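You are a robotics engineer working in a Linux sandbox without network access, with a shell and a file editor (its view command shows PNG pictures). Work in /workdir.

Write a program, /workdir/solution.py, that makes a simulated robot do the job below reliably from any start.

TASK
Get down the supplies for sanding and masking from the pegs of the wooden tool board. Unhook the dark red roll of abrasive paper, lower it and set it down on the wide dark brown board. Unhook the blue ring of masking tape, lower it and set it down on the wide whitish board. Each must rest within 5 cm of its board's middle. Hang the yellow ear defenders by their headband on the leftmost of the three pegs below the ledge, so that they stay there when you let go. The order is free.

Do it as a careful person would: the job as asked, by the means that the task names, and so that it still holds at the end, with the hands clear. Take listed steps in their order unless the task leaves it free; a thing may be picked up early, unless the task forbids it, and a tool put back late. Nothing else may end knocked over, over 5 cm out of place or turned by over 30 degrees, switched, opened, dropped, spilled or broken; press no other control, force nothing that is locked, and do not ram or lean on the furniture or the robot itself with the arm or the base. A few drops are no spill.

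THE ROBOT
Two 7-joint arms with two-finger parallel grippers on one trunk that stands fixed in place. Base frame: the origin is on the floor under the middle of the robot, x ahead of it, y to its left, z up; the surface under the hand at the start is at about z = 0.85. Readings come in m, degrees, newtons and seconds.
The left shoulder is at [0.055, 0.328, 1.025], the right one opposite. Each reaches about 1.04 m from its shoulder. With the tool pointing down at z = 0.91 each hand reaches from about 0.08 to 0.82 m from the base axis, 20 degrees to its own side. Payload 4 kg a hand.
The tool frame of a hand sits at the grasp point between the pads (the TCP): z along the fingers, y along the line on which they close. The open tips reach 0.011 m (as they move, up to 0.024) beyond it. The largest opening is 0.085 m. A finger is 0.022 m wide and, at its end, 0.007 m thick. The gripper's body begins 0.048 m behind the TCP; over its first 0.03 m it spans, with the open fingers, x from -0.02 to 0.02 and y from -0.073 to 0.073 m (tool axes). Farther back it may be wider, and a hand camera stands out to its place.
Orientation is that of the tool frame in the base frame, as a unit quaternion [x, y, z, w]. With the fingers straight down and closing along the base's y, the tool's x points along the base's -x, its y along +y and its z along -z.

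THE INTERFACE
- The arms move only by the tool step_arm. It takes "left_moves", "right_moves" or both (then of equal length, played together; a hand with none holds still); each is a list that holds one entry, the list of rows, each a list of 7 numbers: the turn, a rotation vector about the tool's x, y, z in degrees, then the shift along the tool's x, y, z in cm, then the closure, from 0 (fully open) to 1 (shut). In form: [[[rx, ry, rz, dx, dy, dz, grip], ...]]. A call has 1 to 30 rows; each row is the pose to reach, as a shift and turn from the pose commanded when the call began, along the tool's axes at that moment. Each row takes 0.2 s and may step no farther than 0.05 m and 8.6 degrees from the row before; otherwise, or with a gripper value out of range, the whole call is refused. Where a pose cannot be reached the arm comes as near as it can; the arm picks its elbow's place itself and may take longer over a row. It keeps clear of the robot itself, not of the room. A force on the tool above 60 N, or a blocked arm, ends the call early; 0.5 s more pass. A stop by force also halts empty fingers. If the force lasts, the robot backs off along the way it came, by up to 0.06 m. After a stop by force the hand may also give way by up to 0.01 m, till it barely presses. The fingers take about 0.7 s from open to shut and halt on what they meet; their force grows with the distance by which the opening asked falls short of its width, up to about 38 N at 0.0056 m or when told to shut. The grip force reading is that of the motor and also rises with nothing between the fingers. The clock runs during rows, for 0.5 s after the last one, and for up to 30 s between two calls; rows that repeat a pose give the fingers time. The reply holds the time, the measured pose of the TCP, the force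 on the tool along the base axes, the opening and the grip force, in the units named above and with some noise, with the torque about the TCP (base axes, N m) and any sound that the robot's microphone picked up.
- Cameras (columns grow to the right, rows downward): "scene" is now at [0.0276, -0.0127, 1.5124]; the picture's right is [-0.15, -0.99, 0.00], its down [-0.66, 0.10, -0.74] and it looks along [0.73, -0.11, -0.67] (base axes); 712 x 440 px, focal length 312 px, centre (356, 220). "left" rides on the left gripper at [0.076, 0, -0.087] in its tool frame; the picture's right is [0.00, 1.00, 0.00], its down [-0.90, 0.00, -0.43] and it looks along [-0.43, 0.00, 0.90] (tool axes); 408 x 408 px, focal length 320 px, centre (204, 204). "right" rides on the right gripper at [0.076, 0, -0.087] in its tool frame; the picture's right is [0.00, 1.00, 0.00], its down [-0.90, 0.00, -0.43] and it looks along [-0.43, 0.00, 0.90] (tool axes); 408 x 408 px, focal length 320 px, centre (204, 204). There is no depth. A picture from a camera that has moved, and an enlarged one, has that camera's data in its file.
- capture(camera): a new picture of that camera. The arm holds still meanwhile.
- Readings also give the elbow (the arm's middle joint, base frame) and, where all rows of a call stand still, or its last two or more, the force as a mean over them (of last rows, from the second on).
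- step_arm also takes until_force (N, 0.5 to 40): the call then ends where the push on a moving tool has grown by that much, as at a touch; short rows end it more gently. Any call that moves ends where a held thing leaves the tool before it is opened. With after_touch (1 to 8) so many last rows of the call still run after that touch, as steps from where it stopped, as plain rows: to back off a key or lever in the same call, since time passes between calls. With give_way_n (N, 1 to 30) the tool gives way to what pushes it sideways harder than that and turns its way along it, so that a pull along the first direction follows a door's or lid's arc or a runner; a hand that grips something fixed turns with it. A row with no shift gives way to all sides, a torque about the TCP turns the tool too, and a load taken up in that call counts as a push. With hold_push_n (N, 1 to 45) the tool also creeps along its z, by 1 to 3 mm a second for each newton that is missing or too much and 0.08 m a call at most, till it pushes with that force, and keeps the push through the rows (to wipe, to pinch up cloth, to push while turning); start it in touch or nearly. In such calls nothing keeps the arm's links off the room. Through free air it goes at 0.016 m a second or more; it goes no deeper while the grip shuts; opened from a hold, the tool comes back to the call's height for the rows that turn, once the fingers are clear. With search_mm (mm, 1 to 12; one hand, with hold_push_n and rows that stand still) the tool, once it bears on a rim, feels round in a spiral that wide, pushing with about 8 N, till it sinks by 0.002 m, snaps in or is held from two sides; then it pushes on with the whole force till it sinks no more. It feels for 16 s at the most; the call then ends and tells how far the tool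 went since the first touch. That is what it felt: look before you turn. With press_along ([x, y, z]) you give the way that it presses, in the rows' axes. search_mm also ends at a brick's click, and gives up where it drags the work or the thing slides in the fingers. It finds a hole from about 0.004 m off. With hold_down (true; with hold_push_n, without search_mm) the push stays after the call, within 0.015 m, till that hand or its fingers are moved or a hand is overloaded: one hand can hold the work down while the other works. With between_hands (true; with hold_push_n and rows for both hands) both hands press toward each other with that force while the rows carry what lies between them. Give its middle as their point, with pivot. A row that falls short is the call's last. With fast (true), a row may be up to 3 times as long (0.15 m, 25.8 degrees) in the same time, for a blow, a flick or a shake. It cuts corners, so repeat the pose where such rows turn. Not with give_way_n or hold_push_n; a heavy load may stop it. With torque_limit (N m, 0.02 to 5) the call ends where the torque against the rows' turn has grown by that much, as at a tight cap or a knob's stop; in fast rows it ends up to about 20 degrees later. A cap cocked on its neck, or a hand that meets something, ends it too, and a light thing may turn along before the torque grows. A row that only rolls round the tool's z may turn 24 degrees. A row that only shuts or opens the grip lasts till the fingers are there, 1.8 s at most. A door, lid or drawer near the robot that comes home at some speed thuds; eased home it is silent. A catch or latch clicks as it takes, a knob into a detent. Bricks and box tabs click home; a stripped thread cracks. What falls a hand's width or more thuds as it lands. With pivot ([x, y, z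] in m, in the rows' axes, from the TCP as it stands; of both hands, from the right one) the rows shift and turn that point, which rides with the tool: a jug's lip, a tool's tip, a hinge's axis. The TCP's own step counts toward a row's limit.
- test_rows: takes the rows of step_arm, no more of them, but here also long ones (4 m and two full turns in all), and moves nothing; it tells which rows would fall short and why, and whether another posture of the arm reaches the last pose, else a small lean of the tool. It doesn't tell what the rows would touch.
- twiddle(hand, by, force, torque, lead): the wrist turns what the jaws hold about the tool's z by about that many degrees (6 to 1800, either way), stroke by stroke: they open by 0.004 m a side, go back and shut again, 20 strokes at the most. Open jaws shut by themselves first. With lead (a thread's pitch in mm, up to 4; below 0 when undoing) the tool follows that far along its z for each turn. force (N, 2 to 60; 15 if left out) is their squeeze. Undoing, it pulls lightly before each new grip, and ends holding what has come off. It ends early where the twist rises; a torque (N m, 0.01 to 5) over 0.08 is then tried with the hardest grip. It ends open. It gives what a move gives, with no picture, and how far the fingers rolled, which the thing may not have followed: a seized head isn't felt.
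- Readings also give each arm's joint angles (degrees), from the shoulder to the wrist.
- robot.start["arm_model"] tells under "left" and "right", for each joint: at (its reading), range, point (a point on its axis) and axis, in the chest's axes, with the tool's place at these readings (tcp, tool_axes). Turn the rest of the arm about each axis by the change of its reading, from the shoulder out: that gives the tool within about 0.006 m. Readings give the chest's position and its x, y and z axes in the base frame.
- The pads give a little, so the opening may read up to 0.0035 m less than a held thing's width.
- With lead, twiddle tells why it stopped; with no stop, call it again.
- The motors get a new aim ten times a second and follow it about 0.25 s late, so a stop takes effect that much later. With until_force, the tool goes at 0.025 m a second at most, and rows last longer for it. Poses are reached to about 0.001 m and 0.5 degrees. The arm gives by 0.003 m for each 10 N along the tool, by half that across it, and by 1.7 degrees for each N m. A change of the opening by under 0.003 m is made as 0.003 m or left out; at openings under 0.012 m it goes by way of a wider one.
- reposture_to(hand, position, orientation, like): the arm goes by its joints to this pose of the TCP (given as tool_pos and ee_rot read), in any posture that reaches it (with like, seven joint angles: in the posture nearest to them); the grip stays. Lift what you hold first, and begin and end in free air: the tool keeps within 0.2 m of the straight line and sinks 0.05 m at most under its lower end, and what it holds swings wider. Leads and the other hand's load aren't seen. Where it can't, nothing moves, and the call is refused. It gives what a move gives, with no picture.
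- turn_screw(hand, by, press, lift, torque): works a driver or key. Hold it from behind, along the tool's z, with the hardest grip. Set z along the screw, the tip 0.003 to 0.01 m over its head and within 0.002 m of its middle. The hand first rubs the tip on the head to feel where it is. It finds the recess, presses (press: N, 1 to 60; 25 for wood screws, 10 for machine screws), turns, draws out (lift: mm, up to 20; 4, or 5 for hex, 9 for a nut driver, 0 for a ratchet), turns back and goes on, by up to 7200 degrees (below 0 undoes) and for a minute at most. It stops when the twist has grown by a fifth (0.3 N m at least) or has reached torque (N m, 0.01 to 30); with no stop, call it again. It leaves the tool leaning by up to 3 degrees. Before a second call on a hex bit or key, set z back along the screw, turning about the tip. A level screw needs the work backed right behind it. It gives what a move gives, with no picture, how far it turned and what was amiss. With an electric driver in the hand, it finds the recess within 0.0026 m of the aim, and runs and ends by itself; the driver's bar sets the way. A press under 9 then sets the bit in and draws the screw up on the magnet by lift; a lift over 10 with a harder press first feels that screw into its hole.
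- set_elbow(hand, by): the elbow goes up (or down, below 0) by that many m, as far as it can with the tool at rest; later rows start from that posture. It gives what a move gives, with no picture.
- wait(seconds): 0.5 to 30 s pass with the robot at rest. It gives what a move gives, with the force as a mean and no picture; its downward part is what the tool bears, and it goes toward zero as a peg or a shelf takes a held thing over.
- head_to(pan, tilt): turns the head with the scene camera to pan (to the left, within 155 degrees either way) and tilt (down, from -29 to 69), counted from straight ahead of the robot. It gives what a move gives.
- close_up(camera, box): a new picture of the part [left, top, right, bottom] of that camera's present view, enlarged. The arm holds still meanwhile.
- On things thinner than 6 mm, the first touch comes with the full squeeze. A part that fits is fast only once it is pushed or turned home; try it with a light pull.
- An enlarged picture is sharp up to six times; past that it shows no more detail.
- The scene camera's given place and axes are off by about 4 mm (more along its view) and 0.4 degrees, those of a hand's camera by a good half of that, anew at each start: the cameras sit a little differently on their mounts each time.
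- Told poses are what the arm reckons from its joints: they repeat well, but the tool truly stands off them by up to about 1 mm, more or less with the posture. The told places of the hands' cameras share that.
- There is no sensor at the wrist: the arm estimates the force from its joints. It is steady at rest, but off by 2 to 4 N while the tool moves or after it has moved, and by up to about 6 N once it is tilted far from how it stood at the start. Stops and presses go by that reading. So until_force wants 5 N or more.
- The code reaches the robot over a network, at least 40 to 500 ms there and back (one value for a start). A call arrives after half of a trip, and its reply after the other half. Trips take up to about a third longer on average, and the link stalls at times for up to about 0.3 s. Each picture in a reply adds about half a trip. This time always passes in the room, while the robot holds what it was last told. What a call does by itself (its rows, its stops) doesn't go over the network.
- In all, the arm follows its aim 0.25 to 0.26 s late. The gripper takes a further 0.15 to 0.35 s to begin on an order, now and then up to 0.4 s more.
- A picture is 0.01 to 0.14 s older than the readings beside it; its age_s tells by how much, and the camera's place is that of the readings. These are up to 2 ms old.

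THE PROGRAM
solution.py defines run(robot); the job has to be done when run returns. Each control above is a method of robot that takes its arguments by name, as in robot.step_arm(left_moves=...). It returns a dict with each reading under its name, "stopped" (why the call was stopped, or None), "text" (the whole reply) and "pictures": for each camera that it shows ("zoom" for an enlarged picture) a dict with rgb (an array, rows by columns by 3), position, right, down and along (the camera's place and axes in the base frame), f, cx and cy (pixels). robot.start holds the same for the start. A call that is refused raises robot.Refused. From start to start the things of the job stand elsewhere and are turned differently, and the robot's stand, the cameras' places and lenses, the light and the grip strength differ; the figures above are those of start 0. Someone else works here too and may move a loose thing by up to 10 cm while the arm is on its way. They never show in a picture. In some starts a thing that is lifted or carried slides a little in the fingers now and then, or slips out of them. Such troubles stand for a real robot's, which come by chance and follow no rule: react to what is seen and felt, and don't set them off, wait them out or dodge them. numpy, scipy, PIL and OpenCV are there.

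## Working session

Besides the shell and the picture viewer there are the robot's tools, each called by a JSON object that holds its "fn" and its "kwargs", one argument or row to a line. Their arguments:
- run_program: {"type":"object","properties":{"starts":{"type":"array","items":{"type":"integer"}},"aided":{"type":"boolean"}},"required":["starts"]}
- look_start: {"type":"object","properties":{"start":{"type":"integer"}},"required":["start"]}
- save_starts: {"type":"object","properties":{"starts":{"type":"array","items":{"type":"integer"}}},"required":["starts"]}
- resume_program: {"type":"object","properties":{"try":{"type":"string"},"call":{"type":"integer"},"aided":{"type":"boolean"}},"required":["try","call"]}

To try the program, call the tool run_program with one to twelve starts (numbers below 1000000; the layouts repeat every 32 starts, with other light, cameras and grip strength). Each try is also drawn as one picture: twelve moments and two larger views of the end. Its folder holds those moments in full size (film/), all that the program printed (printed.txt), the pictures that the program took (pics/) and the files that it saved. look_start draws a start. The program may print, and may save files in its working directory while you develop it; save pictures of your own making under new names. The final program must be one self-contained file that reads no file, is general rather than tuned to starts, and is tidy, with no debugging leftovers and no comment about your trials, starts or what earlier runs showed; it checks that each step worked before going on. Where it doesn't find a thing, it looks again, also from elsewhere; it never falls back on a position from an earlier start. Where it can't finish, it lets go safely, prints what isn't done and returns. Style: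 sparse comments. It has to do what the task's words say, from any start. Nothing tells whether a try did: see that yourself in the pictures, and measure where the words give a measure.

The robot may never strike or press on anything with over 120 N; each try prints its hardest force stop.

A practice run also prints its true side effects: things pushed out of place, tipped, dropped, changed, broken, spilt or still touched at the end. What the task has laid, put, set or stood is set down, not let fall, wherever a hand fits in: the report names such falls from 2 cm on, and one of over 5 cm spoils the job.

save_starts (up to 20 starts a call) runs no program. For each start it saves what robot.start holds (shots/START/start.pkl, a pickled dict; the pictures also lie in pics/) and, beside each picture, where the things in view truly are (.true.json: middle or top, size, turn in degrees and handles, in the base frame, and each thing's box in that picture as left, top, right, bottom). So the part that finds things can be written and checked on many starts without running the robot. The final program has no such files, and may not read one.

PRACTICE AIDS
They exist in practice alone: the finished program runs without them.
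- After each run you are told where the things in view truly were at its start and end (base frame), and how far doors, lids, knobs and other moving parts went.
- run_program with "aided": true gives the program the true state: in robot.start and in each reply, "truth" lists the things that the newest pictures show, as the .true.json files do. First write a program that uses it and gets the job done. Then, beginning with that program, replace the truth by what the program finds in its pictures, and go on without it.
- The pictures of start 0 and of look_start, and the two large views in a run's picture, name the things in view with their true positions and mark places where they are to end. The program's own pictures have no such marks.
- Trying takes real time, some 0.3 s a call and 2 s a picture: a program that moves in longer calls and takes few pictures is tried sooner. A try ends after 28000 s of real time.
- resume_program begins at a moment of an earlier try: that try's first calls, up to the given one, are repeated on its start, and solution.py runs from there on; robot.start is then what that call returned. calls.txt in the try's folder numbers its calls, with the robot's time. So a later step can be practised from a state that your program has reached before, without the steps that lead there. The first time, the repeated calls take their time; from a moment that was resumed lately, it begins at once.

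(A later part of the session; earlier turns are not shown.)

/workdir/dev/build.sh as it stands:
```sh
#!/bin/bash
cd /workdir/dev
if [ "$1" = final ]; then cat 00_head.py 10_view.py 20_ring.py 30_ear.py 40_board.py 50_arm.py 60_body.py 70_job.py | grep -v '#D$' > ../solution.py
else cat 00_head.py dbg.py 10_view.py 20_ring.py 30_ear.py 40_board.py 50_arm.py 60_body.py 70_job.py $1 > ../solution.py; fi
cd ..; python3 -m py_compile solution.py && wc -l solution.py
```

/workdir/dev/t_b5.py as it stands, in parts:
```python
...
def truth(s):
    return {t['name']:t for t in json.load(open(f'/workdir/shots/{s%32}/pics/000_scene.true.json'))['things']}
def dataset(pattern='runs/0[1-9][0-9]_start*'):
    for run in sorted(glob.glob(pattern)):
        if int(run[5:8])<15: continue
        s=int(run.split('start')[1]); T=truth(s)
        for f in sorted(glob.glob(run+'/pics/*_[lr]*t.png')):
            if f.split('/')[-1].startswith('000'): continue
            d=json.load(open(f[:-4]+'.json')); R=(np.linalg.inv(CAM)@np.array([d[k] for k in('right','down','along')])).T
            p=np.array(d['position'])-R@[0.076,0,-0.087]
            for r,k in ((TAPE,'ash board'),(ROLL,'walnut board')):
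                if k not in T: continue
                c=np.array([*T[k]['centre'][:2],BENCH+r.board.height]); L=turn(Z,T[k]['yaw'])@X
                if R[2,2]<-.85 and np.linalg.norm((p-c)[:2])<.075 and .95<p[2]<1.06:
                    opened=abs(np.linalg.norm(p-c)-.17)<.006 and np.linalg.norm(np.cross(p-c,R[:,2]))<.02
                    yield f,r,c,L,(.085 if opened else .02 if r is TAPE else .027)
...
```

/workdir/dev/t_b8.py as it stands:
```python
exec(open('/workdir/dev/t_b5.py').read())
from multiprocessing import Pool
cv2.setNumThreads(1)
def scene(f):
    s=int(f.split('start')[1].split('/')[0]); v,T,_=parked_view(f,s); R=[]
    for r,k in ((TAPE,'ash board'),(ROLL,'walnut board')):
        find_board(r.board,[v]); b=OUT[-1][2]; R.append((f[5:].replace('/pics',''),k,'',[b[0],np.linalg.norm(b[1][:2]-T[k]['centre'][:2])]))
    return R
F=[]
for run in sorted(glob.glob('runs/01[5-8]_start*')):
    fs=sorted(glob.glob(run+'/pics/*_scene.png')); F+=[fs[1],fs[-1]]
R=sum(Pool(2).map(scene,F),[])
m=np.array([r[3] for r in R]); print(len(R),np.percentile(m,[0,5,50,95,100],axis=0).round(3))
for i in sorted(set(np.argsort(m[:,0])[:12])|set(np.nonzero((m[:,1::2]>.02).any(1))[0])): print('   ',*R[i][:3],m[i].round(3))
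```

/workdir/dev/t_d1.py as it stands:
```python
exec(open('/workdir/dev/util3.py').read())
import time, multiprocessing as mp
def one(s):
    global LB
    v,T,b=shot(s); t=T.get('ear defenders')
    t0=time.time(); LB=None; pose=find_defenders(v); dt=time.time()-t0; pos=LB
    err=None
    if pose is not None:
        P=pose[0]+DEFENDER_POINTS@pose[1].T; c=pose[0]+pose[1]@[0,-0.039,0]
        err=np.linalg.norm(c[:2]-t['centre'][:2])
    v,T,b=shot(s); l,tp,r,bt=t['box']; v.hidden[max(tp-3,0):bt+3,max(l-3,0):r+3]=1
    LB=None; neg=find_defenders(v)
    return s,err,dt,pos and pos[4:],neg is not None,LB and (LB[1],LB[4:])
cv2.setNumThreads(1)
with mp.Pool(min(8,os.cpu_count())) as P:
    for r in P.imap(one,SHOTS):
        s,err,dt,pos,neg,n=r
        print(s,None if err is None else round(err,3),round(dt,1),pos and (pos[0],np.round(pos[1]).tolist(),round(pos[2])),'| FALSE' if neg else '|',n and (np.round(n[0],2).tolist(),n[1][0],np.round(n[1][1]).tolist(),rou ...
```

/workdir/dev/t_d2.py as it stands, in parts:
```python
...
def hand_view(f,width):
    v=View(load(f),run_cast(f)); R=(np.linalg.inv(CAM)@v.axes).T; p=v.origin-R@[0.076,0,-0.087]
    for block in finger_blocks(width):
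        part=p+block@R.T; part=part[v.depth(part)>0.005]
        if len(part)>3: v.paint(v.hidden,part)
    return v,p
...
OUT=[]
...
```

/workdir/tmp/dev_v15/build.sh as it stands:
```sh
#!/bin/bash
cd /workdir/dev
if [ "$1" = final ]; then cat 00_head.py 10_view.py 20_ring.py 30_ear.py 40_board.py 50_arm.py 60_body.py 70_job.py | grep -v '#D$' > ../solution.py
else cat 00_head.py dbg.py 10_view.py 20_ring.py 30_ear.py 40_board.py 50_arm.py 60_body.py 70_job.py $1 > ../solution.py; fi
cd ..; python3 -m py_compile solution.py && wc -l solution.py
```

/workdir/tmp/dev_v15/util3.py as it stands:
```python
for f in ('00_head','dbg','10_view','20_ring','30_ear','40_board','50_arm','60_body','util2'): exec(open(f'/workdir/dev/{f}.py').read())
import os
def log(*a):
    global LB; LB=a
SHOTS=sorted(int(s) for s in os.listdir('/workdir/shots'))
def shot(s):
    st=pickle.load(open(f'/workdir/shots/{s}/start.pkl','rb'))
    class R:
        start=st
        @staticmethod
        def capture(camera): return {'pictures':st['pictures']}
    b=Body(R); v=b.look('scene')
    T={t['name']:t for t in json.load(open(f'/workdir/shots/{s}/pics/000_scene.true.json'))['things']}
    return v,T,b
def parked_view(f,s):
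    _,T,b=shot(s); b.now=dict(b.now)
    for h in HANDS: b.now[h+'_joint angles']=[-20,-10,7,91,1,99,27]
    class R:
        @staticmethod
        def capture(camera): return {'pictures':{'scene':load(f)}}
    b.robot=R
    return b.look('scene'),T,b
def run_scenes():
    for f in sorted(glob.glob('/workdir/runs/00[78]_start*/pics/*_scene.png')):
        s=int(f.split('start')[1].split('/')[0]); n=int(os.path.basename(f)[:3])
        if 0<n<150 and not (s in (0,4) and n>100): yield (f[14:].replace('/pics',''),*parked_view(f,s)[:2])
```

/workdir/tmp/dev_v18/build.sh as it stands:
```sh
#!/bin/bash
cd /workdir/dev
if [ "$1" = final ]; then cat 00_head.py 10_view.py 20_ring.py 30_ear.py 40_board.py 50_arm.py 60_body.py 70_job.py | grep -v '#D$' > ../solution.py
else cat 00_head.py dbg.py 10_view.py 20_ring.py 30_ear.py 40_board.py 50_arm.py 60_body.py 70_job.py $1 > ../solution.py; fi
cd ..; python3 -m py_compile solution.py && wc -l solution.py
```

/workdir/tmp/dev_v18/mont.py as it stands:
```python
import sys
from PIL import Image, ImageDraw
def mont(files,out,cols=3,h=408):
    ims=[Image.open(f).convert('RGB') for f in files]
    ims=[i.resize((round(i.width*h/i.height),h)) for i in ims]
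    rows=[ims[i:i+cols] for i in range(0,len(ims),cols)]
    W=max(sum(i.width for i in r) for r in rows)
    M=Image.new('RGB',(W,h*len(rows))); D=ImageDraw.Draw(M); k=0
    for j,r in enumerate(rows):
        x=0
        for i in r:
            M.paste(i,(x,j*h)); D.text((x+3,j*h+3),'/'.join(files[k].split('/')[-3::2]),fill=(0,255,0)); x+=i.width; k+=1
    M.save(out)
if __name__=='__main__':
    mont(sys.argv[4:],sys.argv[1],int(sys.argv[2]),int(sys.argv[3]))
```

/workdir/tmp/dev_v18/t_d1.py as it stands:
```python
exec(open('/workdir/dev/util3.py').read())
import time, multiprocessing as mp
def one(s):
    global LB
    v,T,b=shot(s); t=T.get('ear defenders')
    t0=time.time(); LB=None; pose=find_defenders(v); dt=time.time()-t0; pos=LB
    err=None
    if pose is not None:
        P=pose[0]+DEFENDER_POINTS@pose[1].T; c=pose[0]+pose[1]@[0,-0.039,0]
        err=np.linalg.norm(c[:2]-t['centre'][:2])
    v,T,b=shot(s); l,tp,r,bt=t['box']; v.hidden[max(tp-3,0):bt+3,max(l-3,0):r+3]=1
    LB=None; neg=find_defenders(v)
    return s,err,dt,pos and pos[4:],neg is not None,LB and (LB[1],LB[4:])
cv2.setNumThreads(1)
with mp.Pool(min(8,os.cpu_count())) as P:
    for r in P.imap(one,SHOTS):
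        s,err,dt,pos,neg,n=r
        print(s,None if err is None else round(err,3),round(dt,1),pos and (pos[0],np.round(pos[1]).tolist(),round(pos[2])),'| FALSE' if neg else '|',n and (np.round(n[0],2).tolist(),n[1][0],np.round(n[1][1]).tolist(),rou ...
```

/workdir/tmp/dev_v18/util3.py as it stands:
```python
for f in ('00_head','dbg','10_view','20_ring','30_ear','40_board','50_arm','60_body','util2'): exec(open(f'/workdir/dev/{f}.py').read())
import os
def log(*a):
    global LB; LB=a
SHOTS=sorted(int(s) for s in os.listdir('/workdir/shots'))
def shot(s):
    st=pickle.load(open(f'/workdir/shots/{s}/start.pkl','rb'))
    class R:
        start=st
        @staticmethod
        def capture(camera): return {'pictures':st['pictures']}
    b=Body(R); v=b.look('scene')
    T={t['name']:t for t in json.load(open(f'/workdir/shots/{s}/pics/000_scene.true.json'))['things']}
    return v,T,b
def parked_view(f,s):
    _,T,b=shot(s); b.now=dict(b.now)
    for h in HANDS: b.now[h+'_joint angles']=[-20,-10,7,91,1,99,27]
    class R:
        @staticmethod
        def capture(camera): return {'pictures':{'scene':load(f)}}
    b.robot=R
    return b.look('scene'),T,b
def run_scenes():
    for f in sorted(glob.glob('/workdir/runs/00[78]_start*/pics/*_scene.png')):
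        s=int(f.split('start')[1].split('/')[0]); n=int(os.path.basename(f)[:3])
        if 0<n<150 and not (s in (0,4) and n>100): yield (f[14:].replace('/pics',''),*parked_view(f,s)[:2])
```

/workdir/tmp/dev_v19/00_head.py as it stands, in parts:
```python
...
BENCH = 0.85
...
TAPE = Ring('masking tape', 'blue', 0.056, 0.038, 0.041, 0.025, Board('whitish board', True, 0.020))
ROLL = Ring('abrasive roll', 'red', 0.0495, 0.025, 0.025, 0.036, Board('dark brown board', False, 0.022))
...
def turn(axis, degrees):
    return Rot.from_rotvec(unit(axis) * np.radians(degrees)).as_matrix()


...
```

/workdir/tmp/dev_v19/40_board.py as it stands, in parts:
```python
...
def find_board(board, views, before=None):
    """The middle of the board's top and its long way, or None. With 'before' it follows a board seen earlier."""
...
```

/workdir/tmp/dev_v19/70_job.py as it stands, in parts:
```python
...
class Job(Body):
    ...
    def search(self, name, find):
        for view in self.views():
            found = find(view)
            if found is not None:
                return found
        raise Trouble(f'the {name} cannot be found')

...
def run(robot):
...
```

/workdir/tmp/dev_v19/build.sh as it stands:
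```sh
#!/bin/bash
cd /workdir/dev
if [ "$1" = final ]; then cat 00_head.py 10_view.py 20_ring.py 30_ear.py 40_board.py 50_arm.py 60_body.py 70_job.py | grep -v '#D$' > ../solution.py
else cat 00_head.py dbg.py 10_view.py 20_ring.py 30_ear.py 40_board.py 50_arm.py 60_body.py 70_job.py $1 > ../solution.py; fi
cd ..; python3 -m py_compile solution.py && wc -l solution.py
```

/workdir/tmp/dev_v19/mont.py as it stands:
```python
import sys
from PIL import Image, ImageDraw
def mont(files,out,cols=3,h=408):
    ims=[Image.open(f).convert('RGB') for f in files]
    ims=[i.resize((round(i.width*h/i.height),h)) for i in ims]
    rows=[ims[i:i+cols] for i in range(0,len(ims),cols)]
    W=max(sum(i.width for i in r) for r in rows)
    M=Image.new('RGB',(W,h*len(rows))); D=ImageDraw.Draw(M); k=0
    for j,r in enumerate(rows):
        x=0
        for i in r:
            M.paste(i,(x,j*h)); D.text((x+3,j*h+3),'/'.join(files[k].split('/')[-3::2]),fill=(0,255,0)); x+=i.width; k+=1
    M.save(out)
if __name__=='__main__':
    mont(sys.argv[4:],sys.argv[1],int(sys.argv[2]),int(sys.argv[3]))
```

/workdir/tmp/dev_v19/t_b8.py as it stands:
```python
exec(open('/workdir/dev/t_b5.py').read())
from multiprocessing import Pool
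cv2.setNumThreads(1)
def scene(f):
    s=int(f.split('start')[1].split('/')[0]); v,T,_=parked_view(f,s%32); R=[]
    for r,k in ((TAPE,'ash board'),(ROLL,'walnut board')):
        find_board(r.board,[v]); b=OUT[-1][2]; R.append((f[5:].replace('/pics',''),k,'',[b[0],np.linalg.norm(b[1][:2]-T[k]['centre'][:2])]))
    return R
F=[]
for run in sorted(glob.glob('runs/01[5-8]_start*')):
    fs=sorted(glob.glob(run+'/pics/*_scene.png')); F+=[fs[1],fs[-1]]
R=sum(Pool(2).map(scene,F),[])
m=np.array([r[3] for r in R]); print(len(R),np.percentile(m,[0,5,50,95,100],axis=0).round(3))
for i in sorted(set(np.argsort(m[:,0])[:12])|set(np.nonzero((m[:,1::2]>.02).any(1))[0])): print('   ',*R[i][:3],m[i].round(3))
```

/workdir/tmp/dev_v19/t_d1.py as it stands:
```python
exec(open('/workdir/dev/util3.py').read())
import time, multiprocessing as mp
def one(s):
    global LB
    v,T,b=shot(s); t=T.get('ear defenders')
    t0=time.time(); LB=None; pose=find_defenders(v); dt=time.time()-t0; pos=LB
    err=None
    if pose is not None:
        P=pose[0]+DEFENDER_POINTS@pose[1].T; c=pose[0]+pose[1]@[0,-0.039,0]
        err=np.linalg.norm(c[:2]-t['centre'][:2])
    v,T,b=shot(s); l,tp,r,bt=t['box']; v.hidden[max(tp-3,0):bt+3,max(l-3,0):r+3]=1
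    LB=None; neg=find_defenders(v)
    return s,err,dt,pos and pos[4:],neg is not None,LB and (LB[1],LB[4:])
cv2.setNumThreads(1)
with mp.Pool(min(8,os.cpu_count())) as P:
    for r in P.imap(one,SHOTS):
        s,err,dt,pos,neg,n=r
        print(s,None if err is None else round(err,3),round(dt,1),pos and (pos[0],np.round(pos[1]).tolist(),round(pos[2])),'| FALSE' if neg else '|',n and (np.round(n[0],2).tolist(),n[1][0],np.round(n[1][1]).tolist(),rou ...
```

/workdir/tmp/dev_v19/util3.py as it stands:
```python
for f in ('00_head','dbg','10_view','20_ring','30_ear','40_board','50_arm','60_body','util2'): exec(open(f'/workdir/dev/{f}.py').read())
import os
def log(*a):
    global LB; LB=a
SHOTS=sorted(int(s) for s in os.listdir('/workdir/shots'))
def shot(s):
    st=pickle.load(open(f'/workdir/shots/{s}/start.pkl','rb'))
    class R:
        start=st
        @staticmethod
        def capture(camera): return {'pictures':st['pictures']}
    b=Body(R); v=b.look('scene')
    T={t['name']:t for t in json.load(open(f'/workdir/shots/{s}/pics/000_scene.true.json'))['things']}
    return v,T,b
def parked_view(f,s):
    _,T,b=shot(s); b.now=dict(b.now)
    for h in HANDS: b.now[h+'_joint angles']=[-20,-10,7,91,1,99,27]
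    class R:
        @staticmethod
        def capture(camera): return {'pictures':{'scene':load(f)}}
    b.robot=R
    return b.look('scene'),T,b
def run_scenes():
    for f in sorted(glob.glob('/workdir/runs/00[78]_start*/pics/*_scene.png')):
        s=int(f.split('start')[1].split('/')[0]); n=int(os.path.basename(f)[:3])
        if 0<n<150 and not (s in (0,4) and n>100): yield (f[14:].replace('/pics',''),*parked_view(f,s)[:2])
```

```bash
cd /workdir; time python3 dev/t_d1.py > tmp/d1.txt; grep -c . tmp/d1.txt; grep -E 'None [0-9]|FALSE' tmp/d1.txt; python3 - <<'EOF'
import re,numpy as np
R=[]
for l in open('/workdir/tmp/d1.txt'):
    m=re.match(r'(\d+) ([\d.]+) [\d.]+ \((?:np.float64\()?([\d.]+)\)?, \[([-\d.]+), ([-\d.]+)\], (-?\d+)\)',l)
    n=re.search(r'(-?\d+)\)$',l.split('|')[1].strip())
    if m: R.append([float(x) for x in m.groups()]+[float(n.group(1)) if n else -99])
R=np.array(R); print(len(R)); print(np.percentile(R[:,1:],[0,5,50,95,100],axis=0).round(3))
EOF
```

```text
80
80
[[ 1.0000e-03  7.7000e-01  1.6000e+01  4.2000e+01  7.5000e+01 -2.6300e+02]
 [ 2.0000e-03  8.1000e-01  2.9850e+01  4.4950e+01  1.0475e+02 -2.5800e+02]
 [ 5.0000e-03  8.9000e-01  5.3500e+01  6.3000e+01  1.7250e+02 -2.2850e+02]
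 [ 1.0000e-02  9.5000e-01  7.1050e+01  8.8000e+01  2.1330e+02  0.0000e+00]
 [ 1.2000e-02  9.7000e-01  8.3000e+01  8.9000e+01  2.5500e+02  0.0000e+00]]
real	1m1.235s
user	2m0.495s
sys	0m0.242s
```

```bash
cd /workdir; cat > dev/t_m6.py <<'EOF'
exec(open('/workdir/dev/t_b5.py').read())
L0=[]
for f in ['017_start45/038_left','017_start44/056_left','018_start51/070_right','015_start19/066_right','020_start34/068_right']:
    f='runs/'+f.replace('/','/pics/')+'.png'; s=int(f.split('start')[1].split('/')[0]); T=truth(s)
    r,k=(TAPE,'ash board') if 'left' in f else (ROLL,'walnut board')
    c=np.array([*T[k]['centre'][:2],BENCH+r.board.height]); L=turn(Z,T[k]['yaw'])@X
    v,p=hand_view(f,.02 if r is TAPE else .027); find_board(r.board,[v],(c,L)); print(f,OUT[-1][2],c,p.round(3)); L0.append(f)
if not os.environ.get('RAW'): subprocess.run(['python3','dev/mont.py','tmp/m.png','5','250']+L0)
EOF
python3 dev/t_m6.py; RAW=1 python3 dev/t_m6.py; time python3 dev/t_b8.py
```

```text
runs/017_start45/pics/038_left.png (0.3057170335070496, array([0.54 , 0.064, 0.87 ]), array([0.1045, 0.9945, 0.    ])) [0.538 0.062 0.87 ] [0.53  0.016 0.967]
runs/017_start44/pics/056_left.png (0.5032413128630527, array([0.517, 0.048, 0.87 ]), array([-0.9781,  0.2079,  0.    ])) [0.519 0.05  0.87 ] [0.475 0.066 0.976]
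runs/018_start51/pics/070_right.png (0.4148248720411775, array([ 0.388, -0.257,  0.872]), array([0.9336, 0.3584, 0.    ])) [ 0.386 -0.255  0.872] [ 0.356 -0.269  0.977]
runs/015_start19/pics/066_right.png (0.49274956203412756, array([ 0.388, -0.249,  0.872]), array([0.9135, 0.4067, 0.    ])) [ 0.386 -0.255  0.872] [ 0.342 -0.26   1.032]
runs/020_start34/pics/068_right.png (0.47826612084464004, array([ 0.393, -0.126,  0.872]), array([0.809 , 0.5878, 0.    ])) [ 0.391 -0.124  0.872] [ 0.366 -0.143  0.973]
runs/017_start45/pics/038_left.png (0.30384542637372913, array([0.54 , 0.064, 0.87 ]), array([0.1045, 0.9945, 0.    ])) [0.538 0.062 0.87 ] [0.53  0.016 0.967]
runs/017_start44/pics/056_left.png (0.5063644685250445, array([0.517, 0.048, 0.87 ]), array([-0.9781,  0.2079,  0.    ])) [0.519 0.05  0.87 ] [0.475 0.066 0.976]
runs/018_start51/pics/070_right.png (0.4227290014100958, array([ 0.388, -0.257,  0.872]), array([0.9336, 0.3584, 0.    ])) [ 0.386 -0.255  0.872] [ 0.356 -0.269  0.977]
runs/015_start19/pics/066_right.png (0.48744083177246117, array([ 0.388, -0.249,  0.872]), array([0.9135, 0.4067, 0.    ])) [ 0.386 -0.255  0.872] [ 0.342 -0.26   1.032]
runs/020_start34/pics/068_right.png (0.47816607019090995, array([ 0.393, -0.126,  0.872]), array([0.809 , 0.5878, 0.    ])) [ 0.391 -0.124  0.872] [ 0.366 -0.143  0.973]
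136 [[0.67  0.001]
 [1.105 0.002]
 [1.395 0.006]
 [1.784 0.016]
 [1.81  0.021]]
    015_start10/184_scene.png ash board  [1.039 0.004]
    015_start14/122_scene.png ash board  [1.098 0.012]
    015_start18/198_scene.png ash board  [1.107 0.009]
    015_start19/130_scene.png ash board  [1.11  0.013]
    015_start4/122_scene.png ash board  [1.108 0.017]
    015_start4/122_scene.png walnut board  [1.266 0.021]
    015_start6/125_scene.png ash board  [0.998 0.002]
    016_start10/122_scene.png ash board  [1.044 0.004]
    016_start18/134_scene.png ash board  [1.112 0.009]
    016_start9/121_scene.png ash board  [1.109 0.009]
    017_start36/177_scene.png ash board  [1.05  0.002]
    017_start45/315_scene.png ash board  [0.67  0.007]
    018_start37/185_scene.png ash board  [0.957 0.002]
real	1m39.207s
user	3m5.901s
sys	0m0.610s
```

View /workdir/tmp/m.png

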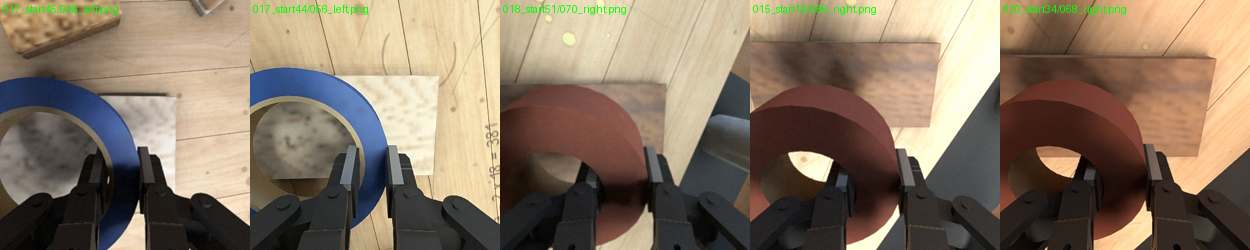

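```bash
cd /workdir; dev/build.sh
```

```text
1422 solution.py
```

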